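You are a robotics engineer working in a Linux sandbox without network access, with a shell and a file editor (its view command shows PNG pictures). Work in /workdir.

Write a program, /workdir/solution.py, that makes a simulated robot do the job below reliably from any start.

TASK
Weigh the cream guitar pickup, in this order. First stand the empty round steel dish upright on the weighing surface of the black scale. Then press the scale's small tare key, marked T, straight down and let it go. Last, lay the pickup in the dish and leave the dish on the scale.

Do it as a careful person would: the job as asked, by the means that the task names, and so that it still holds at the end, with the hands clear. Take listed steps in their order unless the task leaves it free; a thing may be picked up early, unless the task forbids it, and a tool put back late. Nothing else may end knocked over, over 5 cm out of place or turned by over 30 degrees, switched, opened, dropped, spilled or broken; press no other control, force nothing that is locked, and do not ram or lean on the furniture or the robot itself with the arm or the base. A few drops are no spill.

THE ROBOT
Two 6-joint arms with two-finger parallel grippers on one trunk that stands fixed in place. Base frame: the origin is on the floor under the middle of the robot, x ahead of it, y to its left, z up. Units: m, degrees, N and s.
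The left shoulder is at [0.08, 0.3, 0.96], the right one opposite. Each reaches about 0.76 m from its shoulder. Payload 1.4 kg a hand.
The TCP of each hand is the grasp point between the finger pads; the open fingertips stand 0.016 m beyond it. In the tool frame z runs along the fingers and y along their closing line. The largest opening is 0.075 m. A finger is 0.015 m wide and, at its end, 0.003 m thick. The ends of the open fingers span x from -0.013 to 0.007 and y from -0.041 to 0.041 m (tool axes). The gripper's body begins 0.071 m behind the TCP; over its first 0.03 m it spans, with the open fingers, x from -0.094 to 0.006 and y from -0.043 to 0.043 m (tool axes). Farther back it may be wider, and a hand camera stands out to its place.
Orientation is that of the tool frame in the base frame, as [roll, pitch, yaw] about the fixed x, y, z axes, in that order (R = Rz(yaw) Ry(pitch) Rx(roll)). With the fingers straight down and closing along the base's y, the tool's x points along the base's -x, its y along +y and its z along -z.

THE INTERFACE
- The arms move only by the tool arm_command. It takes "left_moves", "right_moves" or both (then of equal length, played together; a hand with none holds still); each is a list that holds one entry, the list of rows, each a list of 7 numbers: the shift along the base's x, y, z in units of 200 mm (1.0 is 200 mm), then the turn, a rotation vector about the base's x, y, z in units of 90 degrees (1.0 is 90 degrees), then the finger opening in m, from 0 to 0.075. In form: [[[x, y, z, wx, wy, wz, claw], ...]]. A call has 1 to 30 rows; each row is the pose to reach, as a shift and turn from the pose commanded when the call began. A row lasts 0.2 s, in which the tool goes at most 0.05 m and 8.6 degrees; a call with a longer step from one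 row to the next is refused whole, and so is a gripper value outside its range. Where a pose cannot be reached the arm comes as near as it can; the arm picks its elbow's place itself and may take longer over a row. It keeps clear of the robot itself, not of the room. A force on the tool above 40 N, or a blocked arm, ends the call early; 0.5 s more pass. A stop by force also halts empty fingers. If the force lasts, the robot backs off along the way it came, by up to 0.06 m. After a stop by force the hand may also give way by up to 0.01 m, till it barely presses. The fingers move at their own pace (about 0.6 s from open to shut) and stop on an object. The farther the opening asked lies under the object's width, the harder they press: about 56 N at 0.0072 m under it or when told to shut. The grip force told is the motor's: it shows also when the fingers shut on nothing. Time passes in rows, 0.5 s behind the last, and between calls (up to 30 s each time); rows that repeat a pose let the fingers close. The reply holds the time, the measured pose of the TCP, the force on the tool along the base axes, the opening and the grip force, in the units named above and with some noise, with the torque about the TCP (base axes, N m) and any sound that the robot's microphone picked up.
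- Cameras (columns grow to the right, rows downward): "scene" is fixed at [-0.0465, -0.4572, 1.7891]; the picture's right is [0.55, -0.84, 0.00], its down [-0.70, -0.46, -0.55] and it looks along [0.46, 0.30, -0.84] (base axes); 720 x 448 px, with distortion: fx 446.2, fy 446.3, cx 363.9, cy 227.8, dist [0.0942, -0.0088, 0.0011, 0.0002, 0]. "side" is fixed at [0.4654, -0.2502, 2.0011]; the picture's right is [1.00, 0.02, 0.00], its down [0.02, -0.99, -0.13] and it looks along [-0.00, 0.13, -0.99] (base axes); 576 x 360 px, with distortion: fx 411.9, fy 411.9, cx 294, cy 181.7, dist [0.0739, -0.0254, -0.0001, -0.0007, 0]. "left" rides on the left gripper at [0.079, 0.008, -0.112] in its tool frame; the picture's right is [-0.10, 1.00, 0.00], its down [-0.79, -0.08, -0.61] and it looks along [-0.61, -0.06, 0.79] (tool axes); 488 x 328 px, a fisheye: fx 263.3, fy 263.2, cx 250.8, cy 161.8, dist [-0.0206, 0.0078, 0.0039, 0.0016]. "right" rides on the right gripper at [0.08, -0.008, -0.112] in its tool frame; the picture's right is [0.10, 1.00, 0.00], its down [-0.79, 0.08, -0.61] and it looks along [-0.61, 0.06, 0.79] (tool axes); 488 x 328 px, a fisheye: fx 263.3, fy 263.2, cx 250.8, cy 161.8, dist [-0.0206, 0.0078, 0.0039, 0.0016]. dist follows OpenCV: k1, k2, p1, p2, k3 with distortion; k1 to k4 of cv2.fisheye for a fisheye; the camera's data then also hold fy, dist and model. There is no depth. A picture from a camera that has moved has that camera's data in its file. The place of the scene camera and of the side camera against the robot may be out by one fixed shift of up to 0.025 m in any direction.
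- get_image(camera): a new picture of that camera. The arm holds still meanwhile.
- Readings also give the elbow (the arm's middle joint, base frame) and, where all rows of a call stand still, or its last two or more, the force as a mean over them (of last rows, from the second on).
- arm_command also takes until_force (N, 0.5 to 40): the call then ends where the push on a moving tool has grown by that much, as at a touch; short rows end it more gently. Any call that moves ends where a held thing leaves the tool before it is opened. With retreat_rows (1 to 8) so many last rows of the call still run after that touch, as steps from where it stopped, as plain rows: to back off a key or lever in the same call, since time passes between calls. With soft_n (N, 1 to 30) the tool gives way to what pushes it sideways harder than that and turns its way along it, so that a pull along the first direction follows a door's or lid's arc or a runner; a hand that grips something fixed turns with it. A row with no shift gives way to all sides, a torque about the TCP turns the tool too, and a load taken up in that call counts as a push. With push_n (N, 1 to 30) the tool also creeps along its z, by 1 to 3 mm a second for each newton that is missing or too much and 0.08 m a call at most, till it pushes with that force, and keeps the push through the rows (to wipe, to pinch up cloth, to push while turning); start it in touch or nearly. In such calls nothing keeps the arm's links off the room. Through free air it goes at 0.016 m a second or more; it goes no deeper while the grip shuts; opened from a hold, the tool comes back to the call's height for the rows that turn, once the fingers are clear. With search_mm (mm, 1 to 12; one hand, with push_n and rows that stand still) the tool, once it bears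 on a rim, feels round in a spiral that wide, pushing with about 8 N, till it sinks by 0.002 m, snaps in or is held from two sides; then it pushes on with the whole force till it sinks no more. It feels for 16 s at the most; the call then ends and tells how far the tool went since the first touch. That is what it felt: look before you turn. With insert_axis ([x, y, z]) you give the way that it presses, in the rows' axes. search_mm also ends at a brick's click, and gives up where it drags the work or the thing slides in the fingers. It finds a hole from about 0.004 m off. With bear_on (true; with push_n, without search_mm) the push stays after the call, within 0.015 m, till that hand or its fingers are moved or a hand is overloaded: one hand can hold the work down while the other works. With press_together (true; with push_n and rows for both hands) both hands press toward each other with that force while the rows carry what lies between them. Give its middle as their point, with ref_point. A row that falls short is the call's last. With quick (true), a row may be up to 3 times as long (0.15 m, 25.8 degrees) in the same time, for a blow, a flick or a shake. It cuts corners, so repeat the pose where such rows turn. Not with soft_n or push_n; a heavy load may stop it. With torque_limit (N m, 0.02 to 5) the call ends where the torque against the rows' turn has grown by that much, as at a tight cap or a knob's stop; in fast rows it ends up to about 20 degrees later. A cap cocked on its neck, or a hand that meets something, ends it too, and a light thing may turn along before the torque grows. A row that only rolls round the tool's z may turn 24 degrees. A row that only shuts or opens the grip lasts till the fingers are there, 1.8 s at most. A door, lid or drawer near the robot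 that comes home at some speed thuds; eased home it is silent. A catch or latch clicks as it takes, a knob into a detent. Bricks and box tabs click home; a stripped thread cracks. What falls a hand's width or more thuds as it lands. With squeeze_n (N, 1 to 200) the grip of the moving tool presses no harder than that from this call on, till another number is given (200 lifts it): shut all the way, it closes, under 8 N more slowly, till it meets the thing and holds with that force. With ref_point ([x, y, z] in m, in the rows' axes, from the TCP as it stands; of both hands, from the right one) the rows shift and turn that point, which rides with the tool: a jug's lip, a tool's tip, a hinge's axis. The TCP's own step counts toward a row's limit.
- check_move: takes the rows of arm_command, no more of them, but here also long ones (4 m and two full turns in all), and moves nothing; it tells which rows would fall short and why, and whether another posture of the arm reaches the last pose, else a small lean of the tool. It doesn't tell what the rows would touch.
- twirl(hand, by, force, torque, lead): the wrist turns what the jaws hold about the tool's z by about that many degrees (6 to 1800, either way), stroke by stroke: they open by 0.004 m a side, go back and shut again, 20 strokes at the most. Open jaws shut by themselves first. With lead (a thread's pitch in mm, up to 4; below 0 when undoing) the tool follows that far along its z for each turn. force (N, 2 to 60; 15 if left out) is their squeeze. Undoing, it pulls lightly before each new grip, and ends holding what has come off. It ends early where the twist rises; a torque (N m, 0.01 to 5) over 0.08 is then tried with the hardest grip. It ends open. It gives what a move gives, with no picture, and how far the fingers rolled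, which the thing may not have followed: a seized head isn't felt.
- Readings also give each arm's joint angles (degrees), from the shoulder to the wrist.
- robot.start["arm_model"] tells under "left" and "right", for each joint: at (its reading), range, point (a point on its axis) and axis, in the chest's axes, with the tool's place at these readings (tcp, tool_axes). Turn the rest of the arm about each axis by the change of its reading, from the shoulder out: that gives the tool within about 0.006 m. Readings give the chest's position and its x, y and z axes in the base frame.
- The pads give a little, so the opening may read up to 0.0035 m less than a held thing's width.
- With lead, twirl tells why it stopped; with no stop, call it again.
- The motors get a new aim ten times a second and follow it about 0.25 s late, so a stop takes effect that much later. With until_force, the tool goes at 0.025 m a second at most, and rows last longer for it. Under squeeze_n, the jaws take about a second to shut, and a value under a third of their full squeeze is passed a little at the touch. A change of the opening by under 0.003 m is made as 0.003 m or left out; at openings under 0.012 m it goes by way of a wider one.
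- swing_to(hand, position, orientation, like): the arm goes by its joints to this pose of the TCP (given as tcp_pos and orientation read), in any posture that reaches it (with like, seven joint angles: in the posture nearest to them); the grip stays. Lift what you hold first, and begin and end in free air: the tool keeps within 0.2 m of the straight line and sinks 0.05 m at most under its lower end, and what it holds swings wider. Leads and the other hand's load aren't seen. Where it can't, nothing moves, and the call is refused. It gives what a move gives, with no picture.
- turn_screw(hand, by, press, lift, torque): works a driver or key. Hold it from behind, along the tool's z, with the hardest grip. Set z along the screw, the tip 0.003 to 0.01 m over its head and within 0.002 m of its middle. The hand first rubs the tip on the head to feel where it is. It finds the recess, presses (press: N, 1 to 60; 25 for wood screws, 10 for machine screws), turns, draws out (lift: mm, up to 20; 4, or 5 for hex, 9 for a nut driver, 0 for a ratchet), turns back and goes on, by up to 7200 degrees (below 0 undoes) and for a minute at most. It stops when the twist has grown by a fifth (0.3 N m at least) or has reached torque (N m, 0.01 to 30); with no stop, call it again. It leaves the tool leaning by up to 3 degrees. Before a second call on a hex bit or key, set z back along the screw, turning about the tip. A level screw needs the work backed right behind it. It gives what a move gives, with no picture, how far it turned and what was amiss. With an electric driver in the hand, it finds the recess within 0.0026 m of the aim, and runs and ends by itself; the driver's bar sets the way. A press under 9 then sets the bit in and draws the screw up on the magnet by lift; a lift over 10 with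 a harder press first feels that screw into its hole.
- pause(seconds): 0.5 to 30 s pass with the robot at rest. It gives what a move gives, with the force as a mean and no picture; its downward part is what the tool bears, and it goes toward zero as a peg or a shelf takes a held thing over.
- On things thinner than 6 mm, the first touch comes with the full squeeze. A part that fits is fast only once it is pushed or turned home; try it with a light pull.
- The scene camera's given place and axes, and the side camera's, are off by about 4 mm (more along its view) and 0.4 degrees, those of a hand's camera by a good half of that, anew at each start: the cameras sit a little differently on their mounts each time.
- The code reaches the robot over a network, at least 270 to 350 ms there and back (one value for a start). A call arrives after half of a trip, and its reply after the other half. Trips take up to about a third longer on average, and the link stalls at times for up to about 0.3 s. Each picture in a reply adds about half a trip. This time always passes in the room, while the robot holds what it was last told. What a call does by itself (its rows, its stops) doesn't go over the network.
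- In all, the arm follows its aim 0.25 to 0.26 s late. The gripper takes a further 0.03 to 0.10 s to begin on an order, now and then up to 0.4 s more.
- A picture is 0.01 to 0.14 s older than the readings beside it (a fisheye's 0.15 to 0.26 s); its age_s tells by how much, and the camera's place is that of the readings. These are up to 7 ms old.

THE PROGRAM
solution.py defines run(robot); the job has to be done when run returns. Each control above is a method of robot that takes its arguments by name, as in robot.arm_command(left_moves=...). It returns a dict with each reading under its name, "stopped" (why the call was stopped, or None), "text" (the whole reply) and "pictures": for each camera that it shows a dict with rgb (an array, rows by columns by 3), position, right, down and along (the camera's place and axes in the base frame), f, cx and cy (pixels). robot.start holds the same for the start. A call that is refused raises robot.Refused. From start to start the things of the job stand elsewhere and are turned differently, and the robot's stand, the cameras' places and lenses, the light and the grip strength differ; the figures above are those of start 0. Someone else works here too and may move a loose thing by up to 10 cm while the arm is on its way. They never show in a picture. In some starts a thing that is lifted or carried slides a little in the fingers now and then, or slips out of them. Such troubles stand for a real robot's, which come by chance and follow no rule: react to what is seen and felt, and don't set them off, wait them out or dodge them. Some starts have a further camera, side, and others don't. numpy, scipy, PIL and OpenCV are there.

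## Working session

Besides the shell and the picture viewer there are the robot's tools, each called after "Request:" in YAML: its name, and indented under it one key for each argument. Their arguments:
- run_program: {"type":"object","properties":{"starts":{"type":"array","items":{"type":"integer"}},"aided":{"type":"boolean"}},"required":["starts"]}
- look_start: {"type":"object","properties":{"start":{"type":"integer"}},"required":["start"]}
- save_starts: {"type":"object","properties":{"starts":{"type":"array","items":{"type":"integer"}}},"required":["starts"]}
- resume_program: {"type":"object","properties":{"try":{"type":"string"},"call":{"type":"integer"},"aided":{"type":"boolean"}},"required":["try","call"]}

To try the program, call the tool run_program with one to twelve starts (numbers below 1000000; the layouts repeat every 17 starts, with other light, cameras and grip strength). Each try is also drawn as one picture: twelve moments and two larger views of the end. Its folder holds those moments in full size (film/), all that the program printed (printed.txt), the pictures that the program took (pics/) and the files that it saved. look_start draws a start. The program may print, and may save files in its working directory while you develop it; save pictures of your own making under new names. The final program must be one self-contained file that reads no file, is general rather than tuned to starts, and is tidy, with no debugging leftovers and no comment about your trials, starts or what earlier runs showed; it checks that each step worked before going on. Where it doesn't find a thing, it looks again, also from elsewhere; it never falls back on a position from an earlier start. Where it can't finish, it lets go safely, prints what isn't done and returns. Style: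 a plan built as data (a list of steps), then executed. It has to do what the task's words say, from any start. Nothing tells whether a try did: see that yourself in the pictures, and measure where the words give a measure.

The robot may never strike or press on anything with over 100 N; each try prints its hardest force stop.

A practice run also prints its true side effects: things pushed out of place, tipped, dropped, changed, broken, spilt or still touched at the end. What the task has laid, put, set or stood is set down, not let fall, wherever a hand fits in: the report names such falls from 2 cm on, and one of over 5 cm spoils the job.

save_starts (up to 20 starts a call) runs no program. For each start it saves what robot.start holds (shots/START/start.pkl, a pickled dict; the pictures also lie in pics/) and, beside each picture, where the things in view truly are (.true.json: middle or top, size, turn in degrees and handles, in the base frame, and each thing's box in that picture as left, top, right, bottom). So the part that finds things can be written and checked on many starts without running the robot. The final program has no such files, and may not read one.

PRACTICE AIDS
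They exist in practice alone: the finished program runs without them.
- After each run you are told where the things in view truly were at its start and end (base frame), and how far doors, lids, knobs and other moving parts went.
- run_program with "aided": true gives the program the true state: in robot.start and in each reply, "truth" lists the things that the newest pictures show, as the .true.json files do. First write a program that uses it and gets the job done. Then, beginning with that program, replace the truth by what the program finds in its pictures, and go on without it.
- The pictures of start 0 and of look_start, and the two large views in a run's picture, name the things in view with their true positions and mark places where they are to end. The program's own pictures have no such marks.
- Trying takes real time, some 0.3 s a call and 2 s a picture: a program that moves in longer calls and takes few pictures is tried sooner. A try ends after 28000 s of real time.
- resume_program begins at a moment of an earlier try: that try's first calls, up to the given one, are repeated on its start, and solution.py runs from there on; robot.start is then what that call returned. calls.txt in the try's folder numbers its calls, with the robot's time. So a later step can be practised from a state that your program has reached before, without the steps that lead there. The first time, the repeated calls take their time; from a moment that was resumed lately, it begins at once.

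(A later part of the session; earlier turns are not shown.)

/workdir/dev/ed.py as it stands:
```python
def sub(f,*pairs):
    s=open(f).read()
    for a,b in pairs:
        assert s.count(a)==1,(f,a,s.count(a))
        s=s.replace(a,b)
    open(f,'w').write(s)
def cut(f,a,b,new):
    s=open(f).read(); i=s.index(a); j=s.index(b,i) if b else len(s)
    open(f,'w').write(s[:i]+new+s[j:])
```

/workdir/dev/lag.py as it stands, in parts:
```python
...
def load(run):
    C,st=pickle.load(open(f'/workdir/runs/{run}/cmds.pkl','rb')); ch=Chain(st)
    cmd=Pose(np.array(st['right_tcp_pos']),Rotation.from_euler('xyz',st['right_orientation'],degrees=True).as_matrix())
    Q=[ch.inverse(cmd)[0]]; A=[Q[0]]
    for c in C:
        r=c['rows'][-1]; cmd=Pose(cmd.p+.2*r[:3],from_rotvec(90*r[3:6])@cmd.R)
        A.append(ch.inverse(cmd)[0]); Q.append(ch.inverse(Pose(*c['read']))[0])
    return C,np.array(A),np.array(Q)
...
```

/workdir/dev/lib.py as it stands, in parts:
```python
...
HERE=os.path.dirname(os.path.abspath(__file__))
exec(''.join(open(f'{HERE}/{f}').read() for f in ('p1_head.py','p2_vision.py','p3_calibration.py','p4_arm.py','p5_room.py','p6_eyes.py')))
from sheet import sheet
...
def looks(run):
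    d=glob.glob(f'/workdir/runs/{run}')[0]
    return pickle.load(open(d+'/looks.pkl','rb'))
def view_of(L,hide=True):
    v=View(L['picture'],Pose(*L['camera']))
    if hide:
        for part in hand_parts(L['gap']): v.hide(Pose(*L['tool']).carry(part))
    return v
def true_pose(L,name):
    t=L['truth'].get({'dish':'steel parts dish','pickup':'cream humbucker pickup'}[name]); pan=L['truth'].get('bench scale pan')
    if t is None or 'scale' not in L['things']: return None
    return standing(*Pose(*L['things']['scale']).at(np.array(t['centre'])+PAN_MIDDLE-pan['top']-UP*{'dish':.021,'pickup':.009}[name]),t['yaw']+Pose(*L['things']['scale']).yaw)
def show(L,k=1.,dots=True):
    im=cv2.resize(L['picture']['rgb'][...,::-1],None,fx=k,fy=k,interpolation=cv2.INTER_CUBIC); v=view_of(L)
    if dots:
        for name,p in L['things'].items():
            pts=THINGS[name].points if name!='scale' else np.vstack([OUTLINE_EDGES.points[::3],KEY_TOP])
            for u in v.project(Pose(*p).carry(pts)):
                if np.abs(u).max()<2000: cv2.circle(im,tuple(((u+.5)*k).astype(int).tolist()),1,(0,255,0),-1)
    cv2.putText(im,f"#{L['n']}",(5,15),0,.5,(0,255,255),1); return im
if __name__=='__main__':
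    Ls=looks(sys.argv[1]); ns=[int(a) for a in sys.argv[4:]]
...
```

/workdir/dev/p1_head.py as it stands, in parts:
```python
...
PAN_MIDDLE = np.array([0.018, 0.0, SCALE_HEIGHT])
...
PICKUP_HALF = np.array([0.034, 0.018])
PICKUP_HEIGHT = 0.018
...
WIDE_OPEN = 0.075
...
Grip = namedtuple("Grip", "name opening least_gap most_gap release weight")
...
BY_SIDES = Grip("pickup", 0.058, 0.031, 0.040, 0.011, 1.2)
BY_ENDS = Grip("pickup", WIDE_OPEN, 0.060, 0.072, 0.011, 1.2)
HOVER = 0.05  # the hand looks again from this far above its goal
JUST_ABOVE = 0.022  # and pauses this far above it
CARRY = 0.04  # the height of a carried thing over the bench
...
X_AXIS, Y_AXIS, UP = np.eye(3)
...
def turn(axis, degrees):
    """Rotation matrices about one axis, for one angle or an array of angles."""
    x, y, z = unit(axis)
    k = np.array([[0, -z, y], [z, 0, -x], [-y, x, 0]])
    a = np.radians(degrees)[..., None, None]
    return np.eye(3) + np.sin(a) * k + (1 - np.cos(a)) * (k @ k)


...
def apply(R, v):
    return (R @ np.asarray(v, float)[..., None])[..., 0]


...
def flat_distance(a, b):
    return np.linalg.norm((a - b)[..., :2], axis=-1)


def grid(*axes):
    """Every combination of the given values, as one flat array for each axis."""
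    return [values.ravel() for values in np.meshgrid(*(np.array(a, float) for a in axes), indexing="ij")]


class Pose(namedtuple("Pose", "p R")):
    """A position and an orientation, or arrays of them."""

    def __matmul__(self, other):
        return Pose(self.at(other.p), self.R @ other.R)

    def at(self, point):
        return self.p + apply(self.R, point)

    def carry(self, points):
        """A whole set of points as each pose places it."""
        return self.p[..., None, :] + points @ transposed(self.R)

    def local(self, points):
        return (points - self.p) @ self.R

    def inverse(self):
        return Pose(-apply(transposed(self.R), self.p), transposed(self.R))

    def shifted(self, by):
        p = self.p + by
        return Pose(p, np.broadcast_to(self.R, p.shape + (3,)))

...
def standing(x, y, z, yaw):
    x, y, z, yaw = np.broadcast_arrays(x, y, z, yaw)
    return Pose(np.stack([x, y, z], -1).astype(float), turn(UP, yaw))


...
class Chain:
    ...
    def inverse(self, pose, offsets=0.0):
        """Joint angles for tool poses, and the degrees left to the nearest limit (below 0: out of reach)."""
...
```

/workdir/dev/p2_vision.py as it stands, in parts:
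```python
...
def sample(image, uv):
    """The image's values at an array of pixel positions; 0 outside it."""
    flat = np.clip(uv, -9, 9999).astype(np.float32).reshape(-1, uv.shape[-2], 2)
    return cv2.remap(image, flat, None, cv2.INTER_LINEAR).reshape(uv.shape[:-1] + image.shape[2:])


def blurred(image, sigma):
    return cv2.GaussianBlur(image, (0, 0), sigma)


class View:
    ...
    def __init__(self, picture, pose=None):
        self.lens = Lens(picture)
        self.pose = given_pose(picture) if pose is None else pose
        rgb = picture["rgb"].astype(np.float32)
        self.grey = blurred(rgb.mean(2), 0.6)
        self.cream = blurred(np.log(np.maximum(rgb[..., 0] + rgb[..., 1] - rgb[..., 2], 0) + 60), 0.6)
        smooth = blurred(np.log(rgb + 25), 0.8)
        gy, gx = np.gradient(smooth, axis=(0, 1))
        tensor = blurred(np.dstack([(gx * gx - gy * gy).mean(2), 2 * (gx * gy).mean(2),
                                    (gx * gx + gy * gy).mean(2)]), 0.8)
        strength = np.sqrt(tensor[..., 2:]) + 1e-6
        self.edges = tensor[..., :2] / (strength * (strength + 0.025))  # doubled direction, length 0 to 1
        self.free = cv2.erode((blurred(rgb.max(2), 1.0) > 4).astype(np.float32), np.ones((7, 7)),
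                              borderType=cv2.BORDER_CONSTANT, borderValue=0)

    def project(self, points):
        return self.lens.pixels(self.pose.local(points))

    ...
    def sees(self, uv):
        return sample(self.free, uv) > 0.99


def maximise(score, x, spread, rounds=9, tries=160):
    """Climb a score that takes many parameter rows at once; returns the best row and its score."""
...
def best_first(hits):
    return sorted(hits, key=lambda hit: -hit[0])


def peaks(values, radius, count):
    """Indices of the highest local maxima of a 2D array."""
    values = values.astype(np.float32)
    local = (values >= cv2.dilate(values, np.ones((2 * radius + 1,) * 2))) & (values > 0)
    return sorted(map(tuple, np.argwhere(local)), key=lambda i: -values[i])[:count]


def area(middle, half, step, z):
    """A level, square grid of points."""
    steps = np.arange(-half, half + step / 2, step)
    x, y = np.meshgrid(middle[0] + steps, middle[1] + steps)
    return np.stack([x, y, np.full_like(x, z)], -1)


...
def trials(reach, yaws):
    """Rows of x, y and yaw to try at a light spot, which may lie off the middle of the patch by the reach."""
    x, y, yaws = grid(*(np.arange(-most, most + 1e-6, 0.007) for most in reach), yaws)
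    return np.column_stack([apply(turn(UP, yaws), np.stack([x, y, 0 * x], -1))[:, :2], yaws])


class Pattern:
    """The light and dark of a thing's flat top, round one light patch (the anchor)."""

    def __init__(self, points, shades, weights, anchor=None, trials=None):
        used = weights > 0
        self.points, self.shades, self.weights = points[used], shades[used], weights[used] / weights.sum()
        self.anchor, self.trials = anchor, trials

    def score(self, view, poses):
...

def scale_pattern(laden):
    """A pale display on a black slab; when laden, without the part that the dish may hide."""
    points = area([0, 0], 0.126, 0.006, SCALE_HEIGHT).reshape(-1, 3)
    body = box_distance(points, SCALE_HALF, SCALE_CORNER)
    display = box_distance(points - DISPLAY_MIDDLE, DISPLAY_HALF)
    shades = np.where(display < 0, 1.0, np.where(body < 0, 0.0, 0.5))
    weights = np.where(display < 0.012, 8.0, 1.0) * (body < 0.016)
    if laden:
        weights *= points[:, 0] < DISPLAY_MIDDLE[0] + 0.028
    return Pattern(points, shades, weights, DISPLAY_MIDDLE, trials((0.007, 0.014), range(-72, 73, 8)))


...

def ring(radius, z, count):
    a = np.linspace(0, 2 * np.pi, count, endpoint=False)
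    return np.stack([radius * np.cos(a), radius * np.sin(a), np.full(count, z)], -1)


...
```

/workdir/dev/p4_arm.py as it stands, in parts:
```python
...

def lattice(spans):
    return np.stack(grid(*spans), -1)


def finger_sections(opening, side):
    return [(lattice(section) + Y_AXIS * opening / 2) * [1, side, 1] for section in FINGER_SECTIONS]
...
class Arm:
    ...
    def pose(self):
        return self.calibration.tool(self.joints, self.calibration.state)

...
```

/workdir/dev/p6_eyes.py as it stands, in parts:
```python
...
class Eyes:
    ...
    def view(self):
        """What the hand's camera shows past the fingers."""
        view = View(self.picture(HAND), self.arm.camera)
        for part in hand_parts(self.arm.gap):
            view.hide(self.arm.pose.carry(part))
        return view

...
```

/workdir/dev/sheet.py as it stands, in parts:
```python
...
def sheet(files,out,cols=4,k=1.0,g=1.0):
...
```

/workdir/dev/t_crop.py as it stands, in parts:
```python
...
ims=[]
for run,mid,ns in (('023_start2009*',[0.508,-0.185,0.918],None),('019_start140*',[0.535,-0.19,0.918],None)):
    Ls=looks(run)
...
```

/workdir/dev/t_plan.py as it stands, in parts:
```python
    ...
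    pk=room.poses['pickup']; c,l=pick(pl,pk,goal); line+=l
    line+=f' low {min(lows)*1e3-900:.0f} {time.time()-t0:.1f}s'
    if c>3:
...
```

View /workdir/view/s.png

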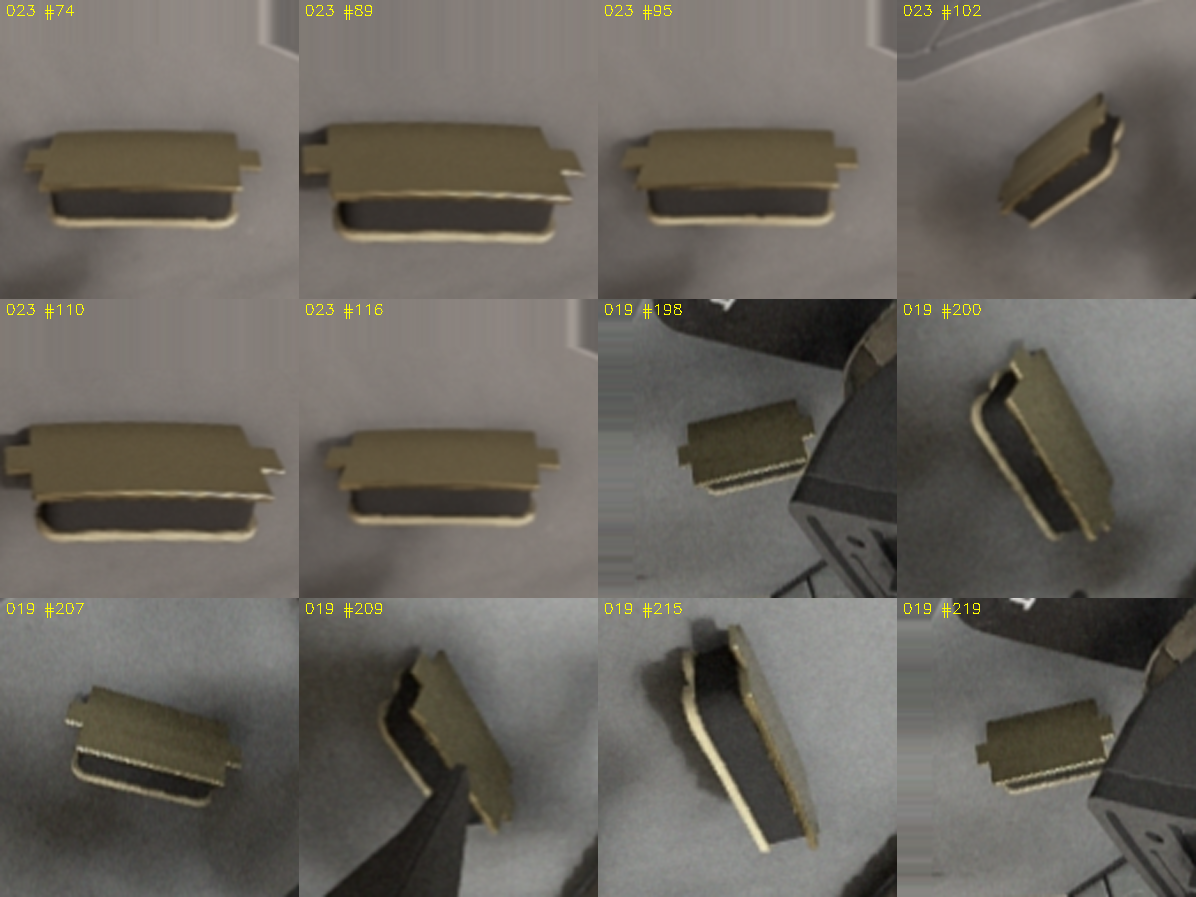

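```bash
cd /workdir/dev; cat > t_solid.py <<'E'
from lib import *
def yellow_of(L):
    rgb=L['picture']['rgb'].astype(np.float32)
    return blurred(np.log(rgb[...,:2].mean(2)+25)-np.log(rgb[...,2]+25),0.8)
def correlation(w,a,b,fa,fb):
    a, b = (v - (w * v).sum(-1, keepdims=True) for v in (a,b))
    return (w*a*b).sum(-1)/np.sqrt(((w*a*a).sum(-1)+fa**2)*((w*b*b).sum(-1)+fb**2))
MODE=sys.argv[1] if len(sys.argv)>1 else 'y'
class Body:
    LAYERS=[0.0015,0.003,0.0145,0.016]
    def __init__(s,roll):
        R=turn(X_AXIS,roll); s.half=np.append(PICKUP_HALF,PICKUP_HEIGHT/2)
        s.mid=UP*np.abs(R@s.half)[2]; s.body=Pose(s.mid,R); s.roll=roll
        s.points=lattice([np.linspace(-.05,.05,26),np.linspace(-.036,.036,37),(s.mid[2],)])
    def render(s,view,poses):
        eye=(poses@s.body).inverse().at(view.pose.p)[...,None,:]
        rays=s.body.local(s.points)-eye
        a,b=(-s.half-eye)/rays,(s.half-eye)/rays
        enter,leave=np.minimum(a,b).max(-1),np.maximum(a,b).min(-1)
        z=eye[...,2]+rays[...,2]*enter+PICKUP_HEIGHT/2
        hit=np.clip(0.5+(leave-enter)/0.02,0,1)
        return hit*np.interp(z,s.LAYERS,[1,0,0,.7]), hit*np.interp(z,s.LAYERS,[-.3,-1,-1,1]), (leave-enter)>-0.25
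    def score(s,view,poses):
        uv=view.project(poses.carry(s.points))
        y,l,near=s.render(view,poses)
        w=view.sees(uv)*1.; seen=w.mean(-1); w/=w.sum(-1,keepdims=True)+1e-9
        cy=correlation(w,sample(view.yellow,uv),y,0.02,0.03)
        if MODE=='yl': cy=0.7*cy+0.3*correlation(w,sample(view.cream,uv),l,0.04,0.03)
        return cy*np.minimum(1,seen/0.7)
    def find(s,view,middle,half,z):
        points=area(middle,half,0.003,z+s.mid[2]); uv=view.project(points)
        seen,shade=view.sees(uv).astype(np.float32),sample(view.yellow,uv)
        inner, outer = (blurred(shade * seen, k) / (blurred(seen, k) + 1e-6) for k in (3.5, 10))
        poses=lambda r: standing(r[...,0],r[...,1],z,r[...,2])
        found=[]
        for i in peaks((inner-outer-0.01)*seen,7,3):
            rows=np.append(points[i][:2],0)+trials((0.014,0.014),range(0,360,12))
            values=s.score(view,poses(rows))
            if values.max()>0.3:
                best,value=maximise(lambda r:s.score(view,poses(r)),rows[values.argmax()],[.004,.004,6],rounds=7,tries=80)
                found.append((value,poses(best)))
        return found
B=[Body(r) for r in (0,90,180)]
if __name__=='__main__':
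  for run,mid,pan in (('023_start2009*',[0.508,-0.185,0.918],[0.608,0.019,0.918]),('019_start140*',None,None)):
    for L in looks(run):
        sc=Pose(*L['things']['scale']) if 'scale' in L['things'] else None
        if sc is None or 'pickup' not in L['things'] or L['n']>130: continue
        if L['n']<74: t=Pose(*L['things']['pickup']).p
        elif mid: t=sc.at(np.array(mid)-pan+PAN_MIDDLE)
        else: t=sc.at(np.array(L['truth']['cream humbucker pickup']['centre'])-L['truth']['bench scale pan']['top']+PAN_MIDDLE)
        v=view_of(L); v.yellow=yellow_of(L)
        if not v.sees(v.project(t[None]))[0]: continue
        t0=time.time(); out=[]
        for b in B:
            h=best_first(b.find(v,t,0.13,sc.p[2]))
            out.append(f"{h[0][0]:.2f} {((h[0][1].p-t)[:2]*1e3).round(1)} {h[0][1].yaw:4.0f} 2nd {max([x[0] for x in h if flat_distance(x[1].p,t)>.04],default=0):.2f}" if h else '-')
        print(run[:3],L['n'],' | '.join(out),f'{time.time()-t0:.1f}s')
E
python3 t_solid.py y; python3 t_solid.py yl
```

```text
023 13 0.75 [-1.9 -3.9]  100 2nd 0.57 | 0.78 [ 134.7 -100.9]  112 2nd 0.78 | 0.77 [-2.  -4.4]  100 2nd 0.64 4.0s
023 26 0.92 [ 3.9 -4.4]  -78 2nd 0.00 | 0.74 [6.1 3.6]   78 2nd 0.65 | 0.93 [ 3.6 -3.9]  -73 2nd 0.00 3.9s
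023 40 0.66 [-4.8 21.4]  109 2nd 0.60 | 0.72 [-2.  24.5]  106 2nd 0.58 | 0.66 [-5.  20.8]  109 2nd 0.61 3.1s
023 56 0.84 [ 0.1 -0.9]  105 2nd 0.72 | 0.74 [ 4.5 -2. ]  106 2nd 0.54 | 0.85 [-0.5 -1.1]  105 2nd 0.72 3.0s
023 58 0.81 [ 0.6 -0.1]  -76 2nd 0.60 | 0.57 [-12.2  -3.3]  105 2nd 0.48 | 0.81 [-0.5 -0.4]  104 2nd 0.62 3.1s
023 60 0.81 [1.1 1.9]  106 2nd 0.47 | 0.56 [-13.   -2.6]  129 2nd 0.52 | 0.81 [0.9 0.9]  100 2nd 0.56 3.2s
023 74 0.67 [ 2.  -2.9]  -67 2nd 0.59 | 0.89 [-0.1 -1.2]  111 2nd 0.65 | 0.69 [-4.3 -0.7]   97 2nd 0.59 3.0s
023 89 0.69 [-4. -3.]  -57 2nd 0.65 | 0.88 [-1.7 -0.6]  112 2nd 0.58 | 0.71 [-5.4 -3.2]  120 2nd 0.66 2.7s
023 95 0.66 [ 1.6 -3.7]  -68 2nd 0.60 | 0.89 [-0.8 -2.4]  111 2nd 0.52 | 0.69 [-4.5 -0.8]   96 2nd 0.59 3.1s
023 102 0.70 [-3.   7.5]  -63 2nd 0.55 | 0.85 [-1.3 -0.5]  111 2nd 0.42 | 0.71 [-3.   7.5]  -64 2nd 0.55 2.7s
023 110 0.70 [-4.6 -3.4]  -58 2nd 0.66 | 0.88 [-1.8 -0.9]  113 2nd 0.58 | 0.71 [-5.8 -3. ]  -61 2nd 0.66 2.6s
023 116 0.66 [ 1.6 -3.8]  -67 2nd 0.59 | 0.89 [-0.8 -2. ]  111 2nd 0.63 | 0.69 [-4.6 -2.3]   97 2nd 0.59 2.9s
023 123 0.71 [73.5 -4.6]  115 2nd 0.71 | 0.85 [-0.9 -1.7]  111 2nd 0.70 | 0.72 [74.8 -6.4]  -65 2nd 0.72 3.0s
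019 13 0.78 [1.7 1.4]   -2 2nd 0.63 | 0.71 [0.7 1. ]  153 2nd 0.61 | 0.79 [1.8 0.9]   -2 2nd 0.63 3.6s
019 28 0.83 [ 2.8 -7.4]  176 2nd 0.72 | 0.64 [-3.2 11.3]    7 2nd 0.62 | 0.81 [ 1.6 -6.1] -179 2nd 0.75 3.7s
019 45 0.91 [0.5 0.2]   -1 2nd 0.57 | 0.69 [-0.2 -1.5]   20 2nd 0.57 | 0.91 [0.3 0.6]    0 2nd 0.58 3.7s
019 57 0.88 [ 1.1 -0.3]   -2 2nd 0.63 | 0.58 [1.4 6.9]  149 2nd 0.47 | 0.90 [ 1.1 -0.3]  179 2nd 0.63 3.7s
019 59 0.89 [-0.7  0.3]  180 2nd 0.59 | 0.69 [112.8 140.2]  110 2nd 0.69 | 0.89 [-0.9  0.4]  180 2nd 0.63 3.6s
019 74 0.63 [-0.7 -5.7]   37 2nd 0.62 | 0.85 [ 1.  -2.3]   43 2nd 0.43 | 0.65 [ 0.  -5.4]   38 2nd 0.63 3.4s
019 81 0.82 [-0.7  1.8]   43 2nd 0.46 | 0.86 [ 1.2 -2.6]   41 2nd 0.45 | 0.84 [-1.7  1.8] -137 2nd 0.48 3.1s
019 89 0.58 [-0.7 -7.9]   40 2nd 0.53 | 0.75 [ 0.5 -0.8]   43 2nd 0.54 | 0.61 [-2.1 -9.5]   43 2nd 0.56 3.8s
019 93 0.81 [-11.5  13.2]   33 2nd 0.59 | 0.88 [-2.2 -1.9]   26 2nd 0.37 | 0.87 [-10.1  15.5]   34 2nd 0.62 3.6s
019 95 0.69 [-6.4 -2.6] -132 2nd 0.67 | 0.83 [ 0.3 -2.8]   43 2nd 0.53 | 0.70 [-6.3 -1.8] -133 2nd 0.67 3.6s
019 102 0.82 [-1.   1.8] -137 2nd 0.46 | 0.85 [ 0.9 -2.8]   41 2nd 0.42 | 0.83 [-2.9  0.7] -141 2nd 0.48 3.7s
019 104 0.66 [ 70.4 100.3] -159 2nd 0.66 | 0.83 [ 0.2 -2.6] -139 2nd 0.51 | 0.67 [ 72.2 104.4] -171 2nd 0.67 3.0s
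019 110 0.58 [-0.8 -8.1] -138 2nd 0.50 | 0.74 [-0.3 -1.2]   43 2nd 0.49 | 0.60 [-2.4 -9.7] -137 2nd 0.53 3.1s
019 114 0.81 [-11.2  13.7]   33 2nd 0.61 | 0.89 [-2.1 -2.9]   25 2nd 0.42 | 0.88 [-9.8 15.3]   34 2nd 0.65 3.0s
019 116 0.64 [ 6.1 -1. ]   36 2nd 0.57 | 0.84 [ 0.7 -2.4]   43 2nd 0.42 | 0.65 [ 6.2 -1.4] -143 2nd 0.58 3.1s
019 123 0.82 [-0.8  1.7]   43 2nd 0.46 | 0.85 [ 0.8 -2.9]   41 2nd 0.44 | 0.84 [-1.   2.2] -137 2nd 0.47 3.3s
023 13 0.74 [-1.2  1.8]  -79 2nd 0.00 | 0.65 [ 145.5 -104.2]   94 2nd 0.65 | 0.61 [-1.2 -6.6]  -76 2nd 0.43 3.8s
023 26 0.92 [ 3.7 -4.3]  -73 2nd 0.00 | 0.62 [6.2 2.6] -102 2nd 0.47 | 0.73 [ 3.5 -3.7]  -73 2nd 0.00 3.7s
023 40 0.55 [-5.1 20.8]  108 2nd 0.42 | 0.58 [-1.2 21.3]  -72 2nd 0.42 | 0.46 [-5.1 20.2]  107 2nd 0.45 3.2s
023 56 0.84 [ 0.2 -0.5]  105 2nd 0.35 | 0.67 [ 4.9 -1.3]  -74 2nd 0.48 | 0.65 [-0.7 -1.5]  -76 2nd 0.60 3.2s
023 58 0.82 [ 0.9 -0.1]  -76 2nd 0.00 | 0.46 [12.1  4.4]  -75 2nd 0.39 | 0.70 [-0.7  0. ]  101 2nd 0.46 3.4s
023 60 0.82 [2.8 0.7]  101 2nd 0.00 | 0.42 [ 71.1 148.3]   26 2nd 0.42 | 0.74 [0.6 0.1]  100 2nd 0.00 3.1s
023 74 0.44 [-9.3 -6.9]  -69 2nd 0.33 | 0.85 [-0.2 -2.4]  111 2nd 0.55 | 0.55 [ 2.2 -3.1]  -65 2nd 0.46 3.9s
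023 89 0.49 [-11.1  -2.5]  112 2nd 0.00 | 0.83 [-1.2 -3.4]  112 2nd 0.48 | 0.52 [-2.7  0.9]  -69 2nd 0.51 3.7s
023 95 0.43 [-10.   -7.9]  111 2nd 0.33 | 0.85 [-1.  -3.2]  111 2nd 0.47 | 0.55 [ 1.6 -4.3]  -66 2nd 0.47 4.0s
023 102 0.43 [-1.6  6.5]  -63 2nd 0.00 | 0.80 [-2.1 -0.3]  112 2nd 0.39 | 0.53 [-2.4  6.7]  -66 2nd 0.41 3.0s
023 110 0.47 [-9.8 -1.5]  112 2nd 0.31 | 0.83 [-1.3 -3.4]  112 2nd 0.49 | 0.54 [  85.4 -149.5]  145 2nd 0.54 3.4s
023 116 0.44 [-9.8 -8. ]  111 2nd 0.33 | 0.85 [-1.2 -2.4]  111 2nd 0.54 | 0.55 [ 1.7 -4.1]  114 2nd 0.47 3.8s
023 123 0.42 [136. 146.]  109 2nd 0.42 | 0.81 [-1.3 -2.1]  111 2nd 0.61 | 0.55 [77.3 -7.1]  -62 2nd 0.55 4.0s
019 13 0.80 [2.9 2.2]   -2 2nd 0.48 | 0.58 [3.2 6.4]  -10 2nd 0.45 | 0.62 [2.4 0.8]   -3 2nd 0.52 3.4s
019 28 0.86 [ 2.9 -7.5]  176 2nd 0.56 | 0.61 [117.5 108.1]   34 2nd 0.61 | 0.70 [ 2.  -5.4]  180 2nd 0.49 3.9s
019 45 0.89 [0.4 0.3]   -1 2nd 0.40 | 0.60 [-0.2 -3.6] -167 2nd 0.42 | 0.67 [0.2 0.7]  180 2nd 0.44 4.1s
019 57 0.84 [2.4 0.3]  179 2nd 0.52 | 0.44 [3.4 7.2]  -33 2nd 0.40 | 0.62 [ 1.3 -1. ]  179 2nd 0.49 3.9s
019 59 0.83 [-1.2  0.7] -180 2nd 0.00 | 0.56 [114.2 140.9]  -19 2nd 0.56 | 0.45 [-22.3 111.4] -179 2nd 0.45 3.5s
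019 74 0.41 [69.  98.2]   -2 2nd 0.41 | 0.78 [ 0.8 -1.6]   41 2nd 0.39 | 0.51 [ 64.6 100.5]   -8 2nd 0.51 4.1s
019 81 0.64 [0.2 1.8]   44 2nd 0.49 | 0.72 [ 0.4 -1.7] -138 2nd 0.00 | 0.59 [-1.2  2.1] -137 2nd 0.36 3.9s
019 89 0.40 [ 87.2 107.5]   -9 2nd 0.40 | 0.74 [-0.5 -1. ]   42 2nd 0.45 | 0.51 [-1.5 -8.9]   43 2nd 0.47 3.8s
019 93 0.58 [ 22.2 132.6]  -86 2nd 0.58 | 0.79 [-2.8  2.4]   38 2nd 0.35 | 0.68 [-6.8 11.1]   28 2nd 0.43 3.7s
019 95 0.53 [ 80.  104.2] -174 2nd 0.53 | 0.76 [ 0.3 -2.4]   42 2nd 0.46 | 0.49 [ 71.3 102.2] -172 2nd 0.49 3.5s
019 102 0.64 [-0.3  1.6] -137 2nd 0.49 | 0.72 [ 0.2 -1.7] -138 2nd 0.00 | 0.58 [-1.4  2.2] -137 2nd 0.34 3.3s
019 104 0.51 [ 78.3 104.7] -171 2nd 0.51 | 0.77 [ 0.9 -2.2]   42 2nd 0.47 | 0.51 [ 73.  104.4] -166 2nd 0.51 3.2s
019 110 0.41 [ 92.9 104.7]  170 2nd 0.41 | 0.74 [-0.5 -0.8]   42 2nd 0.42 | 0.51 [ 0.8 -7.2] -140 2nd 0.45 3.0s
019 114 0.59 [ 21.3 133.2]   93 2nd 0.59 | 0.79 [-3.2  1.8]   37 2nd 0.40 | 0.68 [-6.2 10.5]   26 2nd 0.44 3.4s
019 116 0.39 [ 7.4 -1.6]   37 2nd 0.37 | 0.77 [ 0.4 -2. ]   42 2nd 0.38 | 0.50 [ 5.8 -1.3] -143 2nd 0.48 3.8s
019 123 0.64 [-0.3  1.6]   43 2nd 0.47 | 0.72 [-0.3 -2.1] -137 2nd 0.00 | 0.59 [-0.9  2.4] -137 2nd 0.36 3.8s
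```

```bash
cd /workdir/dev; cat > e1.py <<'E'
from ed import *
sub('p1_head.py',
('BY_ENDS = Grip("pickup", WIDE_OPEN, 0.060, 0.072, 0.011, 1.2)\n','BY_ENDS = Grip("pickup", WIDE_OPEN, 0.060, 0.072, 0.011, 1.2)\nBY_FACES = Grip("pickup", 0.05, 0.013, 0.024, 0.011, 1.2)\n'))
sub('p2_vision.py',
('''        smooth = blurred(np.log(rgb + 25), 0.8)
''','''        smooth = blurred(np.log(rgb + 25), 0.8)
        self.yellow = smooth[..., 0] + smooth[..., 1] - 2 * smooth[..., 2]
'''))
cut('p2_vision.py','class Pattern:','def scale_pattern','''def correlation(weights, actual, expected):
    """Weighted correlation, lowered where the picture is pale or the weights that remain add up to much under 1."""
    share = weights.sum(-1)
    w = weights / (share[..., None] + 1e-9)
    a, b = (v - (w * v).sum(-1, keepdims=True) for v in (actual, expected))
    spread = ((w * a * a).sum(-1) + 0.04 ** 2) * ((w * b * b).sum(-1) + 0.03 ** 2)
    return (w * a * b).sum(-1) / np.sqrt(spread) * np.minimum(1, share / 0.7)


def find_at_spots(finder, view, image, middle, half, z):
    """(score, pose) of the likely places within a square: the finder's anchor is tried at the image's light spots."""
    points = area(middle, half, 0.003, z + finder.anchor[2])
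    uv = view.project(points)
    seen, shade = view.sees(uv).astype(np.float32), sample(image, uv)
    inner, outer = (blurred(shade * seen, s) / (blurred(seen, s) + 1e-6) for s in (3.5, 10))

    def poses(rows):
        placed = standing(rows[..., 0], rows[..., 1], z, rows[..., 2])
        return placed.shifted(-apply(placed.R, finder.anchor * [1, 1, 0]))

    found = []
    for i in peaks((inner - outer - 0.03) * seen, 7, 4 + int(30 * half)):
        rows = np.append(points[i][:2], 0) + finder.trials
        values = finder.score(view, poses(rows))
        if values.max() > 0.35:
            best, value = maximise(lambda r: finder.score(view, poses(r)), rows[values.argmax()], [0.004, 0.004, 6],
                                   rounds=7, tries=80)
            found.append((value, poses(best)))
    return found


class Pattern:
    """The light and dark of a thing's flat top, round one light patch (the anchor)."""

    def __init__(self, points, shades, weights, anchor=None, trials=None):
        used = weights > 0
        self.points, self.shades, self.weights = points[used], shades[used], weights[used] / weights.sum()
        self.anchor, self.trials = anchor, trials

    def score(self, view, poses):
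        uv = view.project(poses.carry(self.points))
        return correlation(self.weights * view.sees(uv), sample(view.cream, uv), self.shades)

    def find(self, view, middle, half, z):
        """(score, pose) of the likely places within a square, for a thing standing at height z."""
        return find_at_spots(self, view, view.cream, middle, half, z)


''')
sub('p2_vision.py',
('''def ring(radius''','''class PickupBlock:
    """The pickup rolled about its length, as a fall may leave it: a block in layers of brass, black and cream."""

    HALF = np.append(PICKUP_HALF, PICKUP_HEIGHT / 2)
    LAYERS = np.array([-0.0075, -0.006, 0.0055, 0.007])  # from its middle
    YELLOW, LIGHT = (1, 0, 0, 0.7), (-0.3, -1, -1, 1)  # of the layers, against the bench

    def __init__(self, roll):
        self.anchor = UP * np.abs(turn(X_AXIS, roll) @ self.HALF)
        self.block = Pose(self.anchor, turn(X_AXIS, roll))
        self.points = self.anchor + lattice([np.linspace(-0.05, 0.05, 26), np.linspace(-0.036, 0.036, 37), (0,)])
        self.trials = trials((0.014, 0.014), range(0, 360, 12))

    def score(self, view, poses):
        """How well the picture agrees with the layers that rays from the camera meet, for each pose."""
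        eye = (poses @ self.block).inverse().at(view.pose.p)[..., None, :]
        rays = self.block.local(self.points) - eye
        low, high = (-self.HALF - eye) / rays, (self.HALF - eye) / rays
        enter, leave = np.minimum(low, high).max(-1), np.maximum(low, high).min(-1)
        covered, layer = np.clip(0.5 + 50 * (leave - enter), 0, 1), eye[..., 2] + enter * rays[..., 2]
        uv = view.project(poses.carry(self.points))
        weights = view.sees(uv) / len(self.points)
        return sum(share * correlation(weights, sample(image, uv), covered * np.interp(layer, self.LAYERS, shades))
                   for share, image, shades in ((0.7, view.yellow, self.YELLOW), (0.3, view.cream, self.LIGHT)))

    def find(self, view, middle, half, z):
        return find_at_spots(self, view, view.yellow, middle, half, z)


def ring(radius'''))
sub('p4_arm.py',('''def lattice(spans):
    return np.stack(grid(*spans), -1)


''',''))
sub('p1_head.py',('''class Pose(namedtuple''','''def lattice(spans):
    return np.stack(grid(*spans), -1)


class Pose(namedtuple'''))
E
python3 e1.py
cat > t_solid2.py <<'E'
from lib import *
B=[PickupBlock(r) for r in (0,90,180)]
import random; random.seed(int(sys.argv[2]) if len(sys.argv)>2 else 0)
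# upright pickups in ordinary runs: how do the three postures score there, and elsewhere in the view?
rows=[]
for d in sorted(glob.glob('/workdir/runs/'+sys.argv[1])):
    if '2009' in d: continue
    Ls=pickle.load(open(d+'/looks.pkl','rb'))
    if len(Ls)<4: continue
    first=[L for L in Ls if 'pickup' in L['things']][0]
    for tag,L,t in (('bench',Ls[Ls.index(first)-1] if False else [l for l in Ls if l['n']<first['n']][-1],Pose(*first['things']['pickup'])),('dish',Ls[-1],Pose(*Ls[-1]['things']['pickup']))):
        v=view_of(L); out=[]
        for b in B:
            h=b.find(v,t.p,0.13,t.p[2])
            out.append(f"{max([x[0] for x in h if flat_distance(x[1].p,t.p)<.04],default=0):.2f} other {max([x[0] for x in h if flat_distance(x[1].p,t.p)>.04],default=0):.2f}")
        print(d[-13:],tag,' | '.join(out),flush=True)
E
(python3 t_solid2.py '023_*' > /tmp/a.txt &) ; python3 t_solid2.py '020_*' > /tmp/b.txt; sleep 3; cat /tmp/a.txt /tmp/b.txt
```

```text
023_start2006 bench 0.80 other 0.00 | 0.60 other 0.00 | 0.66 other 0.00
023_start2006 dish 0.58 other 0.69 | 0.57 other 0.63 | 0.49 other 0.58
023_start2007 bench 0.83 other 0.55 | 0.52 other 0.53 | 0.69 other 0.56
023_start2007 dish 0.57 other 0.53 | 0.00 other 0.64 | 0.37 other 0.49
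023_start2008 bench 0.83 other 0.50 | 0.62 other 0.48 | 0.65 other 0.43
023_start2008 dish 0.00 other 0.53 | 0.42 other 0.45 | 0.00 other 0.43
023_start2010 bench 0.82 other 0.41 | 0.44 other 0.49 | 0.61 other 0.51
023_start2010 dish 0.00 other 0.54 | 0.00 other 0.56 | 0.00 other 0.44
023_start2011 bench 0.52 other 0.00 | 0.42 other 0.00 | 0.54 other 0.43
023_start2011 dish 0.00 other 0.57 | 0.00 other 0.61 | 0.00 other 0.47
023_start2012 bench 0.83 other 0.47 | 0.49 other 0.55 | 0.69 other 0.51
023_start2012 dish 0.46 other 0.59 | 0.00 other 0.60 | 0.00 other 0.46
023_start2013 bench 0.78 other 0.47 | 0.48 other 0.50 | 0.54 other 0.45
023_start2013 dish 0.58 other 0.49 | 0.47 other 0.68 | 0.42 other 0.56
023_start2014 bench 0.81 other 0.00 | 0.55 other 0.00 | 0.58 other 0.40
023_start2014 dish 0.59 other 0.47 | 0.55 other 0.65 | 0.43 other 0.44
023_start2015 bench 0.78 other 0.40 | 0.45 other 0.45 | 0.55 other 0.54
023_start2015 dish 0.00 other 0.50 | 0.00 other 0.61 | 0.00 other 0.41
023_start2016 bench 0.77 other 0.54 | 0.44 other 0.00 | 0.48 other 0.44
023_start2016 dish 0.39 other 0.47 | 0.44 other 0.53 | 0.00 other 0.47
023_start2017 bench 0.55 other 0.00 | 0.37 other 0.00 | 0.51 other 0.40
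023_start2017 dish 0.53 other 0.65 | 0.48 other 0.68 | 0.49 other 0.52
020_start1003 bench 0.62 other 0.00 | 0.52 other 0.42 | 0.56 other 0.40
020_start1003 dish 0.42 other 0.68 | 0.00 other 0.71 | 0.00 other 0.56
020_start1004 bench 0.81 other 0.49 | 0.53 other 0.50 | 0.68 other 0.53
020_start1004 dish 0.00 other 0.63 | 0.00 other 0.63 | 0.00 other 0.49
020_start1005 bench 0.77 other 0.46 | 0.56 other 0.49 | 0.60 other 0.42
020_start1005 dish 0.49 other 0.52 | 0.00 other 0.49 | 0.40 other 0.45
020_start1006 bench 0.81 other 0.00 | 0.63 other 0.48 | 0.61 other 0.56
020_start1006 dish 0.43 other 0.68 | 0.00 other 0.68 | 0.00 other 0.57
020_start1007 bench 0.86 other 0.00 | 0.42 other 0.46 | 0.60 other 0.58
020_start1007 dish 0.00 other 0.56 | 0.00 other 0.56 | 0.00 other 0.40
020_start1008 bench 0.82 other 0.00 | 0.54 other 0.00 | 0.65 other 0.38
020_start1008 dish 0.00 other 0.63 | 0.00 other 0.61 | 0.39 other 0.49
020_start1009 bench 0.81 other 0.38 | 0.53 other 0.52 | 0.71 other 0.50
020_start1009 dish 0.49 other 0.63 | 0.00 other 0.68 | 0.00 other 0.50
020_start1010 bench 0.84 other 0.43 | 0.52 other 0.52 | 0.59 other 0.48
020_start1010 dish 0.48 other 0.47 | 0.43 other 0.66 | 0.00 other 0.48
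020_start1011 bench 0.86 other 0.38 | 0.62 other 0.00 | 0.66 other 0.00
020_start1011 dish 0.45 other 0.48 | 0.46 other 0.70 | 0.00 other 0.40
020_start1012 bench 0.87 other 0.44 | 0.48 other 0.42 | 0.56 other 0.56
020_start1012 dish 0.68 other 0.55 | 0.59 other 0.62 | 0.53 other 0.58
020_start1013 bench 0.87 other 0.52 | 0.53 other 0.00 | 0.54 other 0.43
020_start1013 dish 0.45 other 0.48 | 0.00 other 0.50 | 0.00 other 0.48
020_start1014 bench 0.67 other 0.00 | 0.00 other 0.37 | 0.53 other 0.42
020_start1014 dish 0.51 other 0.64 | 0.46 other 0.67 | 0.45 other 0.52
```

```bash
cd /workdir/dev; cat > t_y.py <<'E'
from lib import *
ims=[]
B=PickupBlock(90)
for r,k in (('023_start2008',-1),('020_start1003',-1),('020_start1011',-1),('023_start2011',None)):
    Ls=looks(r); first=[L for L in Ls if 'pickup' in L['things']][0]
    L=Ls[-1] if k else [l for l in Ls if l['n']<first['n']][-1]; t=Pose(*(L if k else first)['things']['pickup'])
    v=view_of(L); im=show(L,1.,False)
    for s,p in best_first(B.find(v,t.p,0.13,t.p[2]))[:2]:
        u=v.project(p.at(B.anchor)[None])[0]; cv2.putText(im,f'{s:.2f}',tuple(u.astype(int).tolist()),0,.4,(0,0,255),1)
    ims+=[im,cv2.cvtColor(np.clip(128+200*v.yellow,0,255).astype(np.uint8),cv2.COLOR_GRAY2BGR)]
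sheet(ims,'/workdir/view/s.png',2)
E
python3 t_y.py
```

```text
(no output)
```

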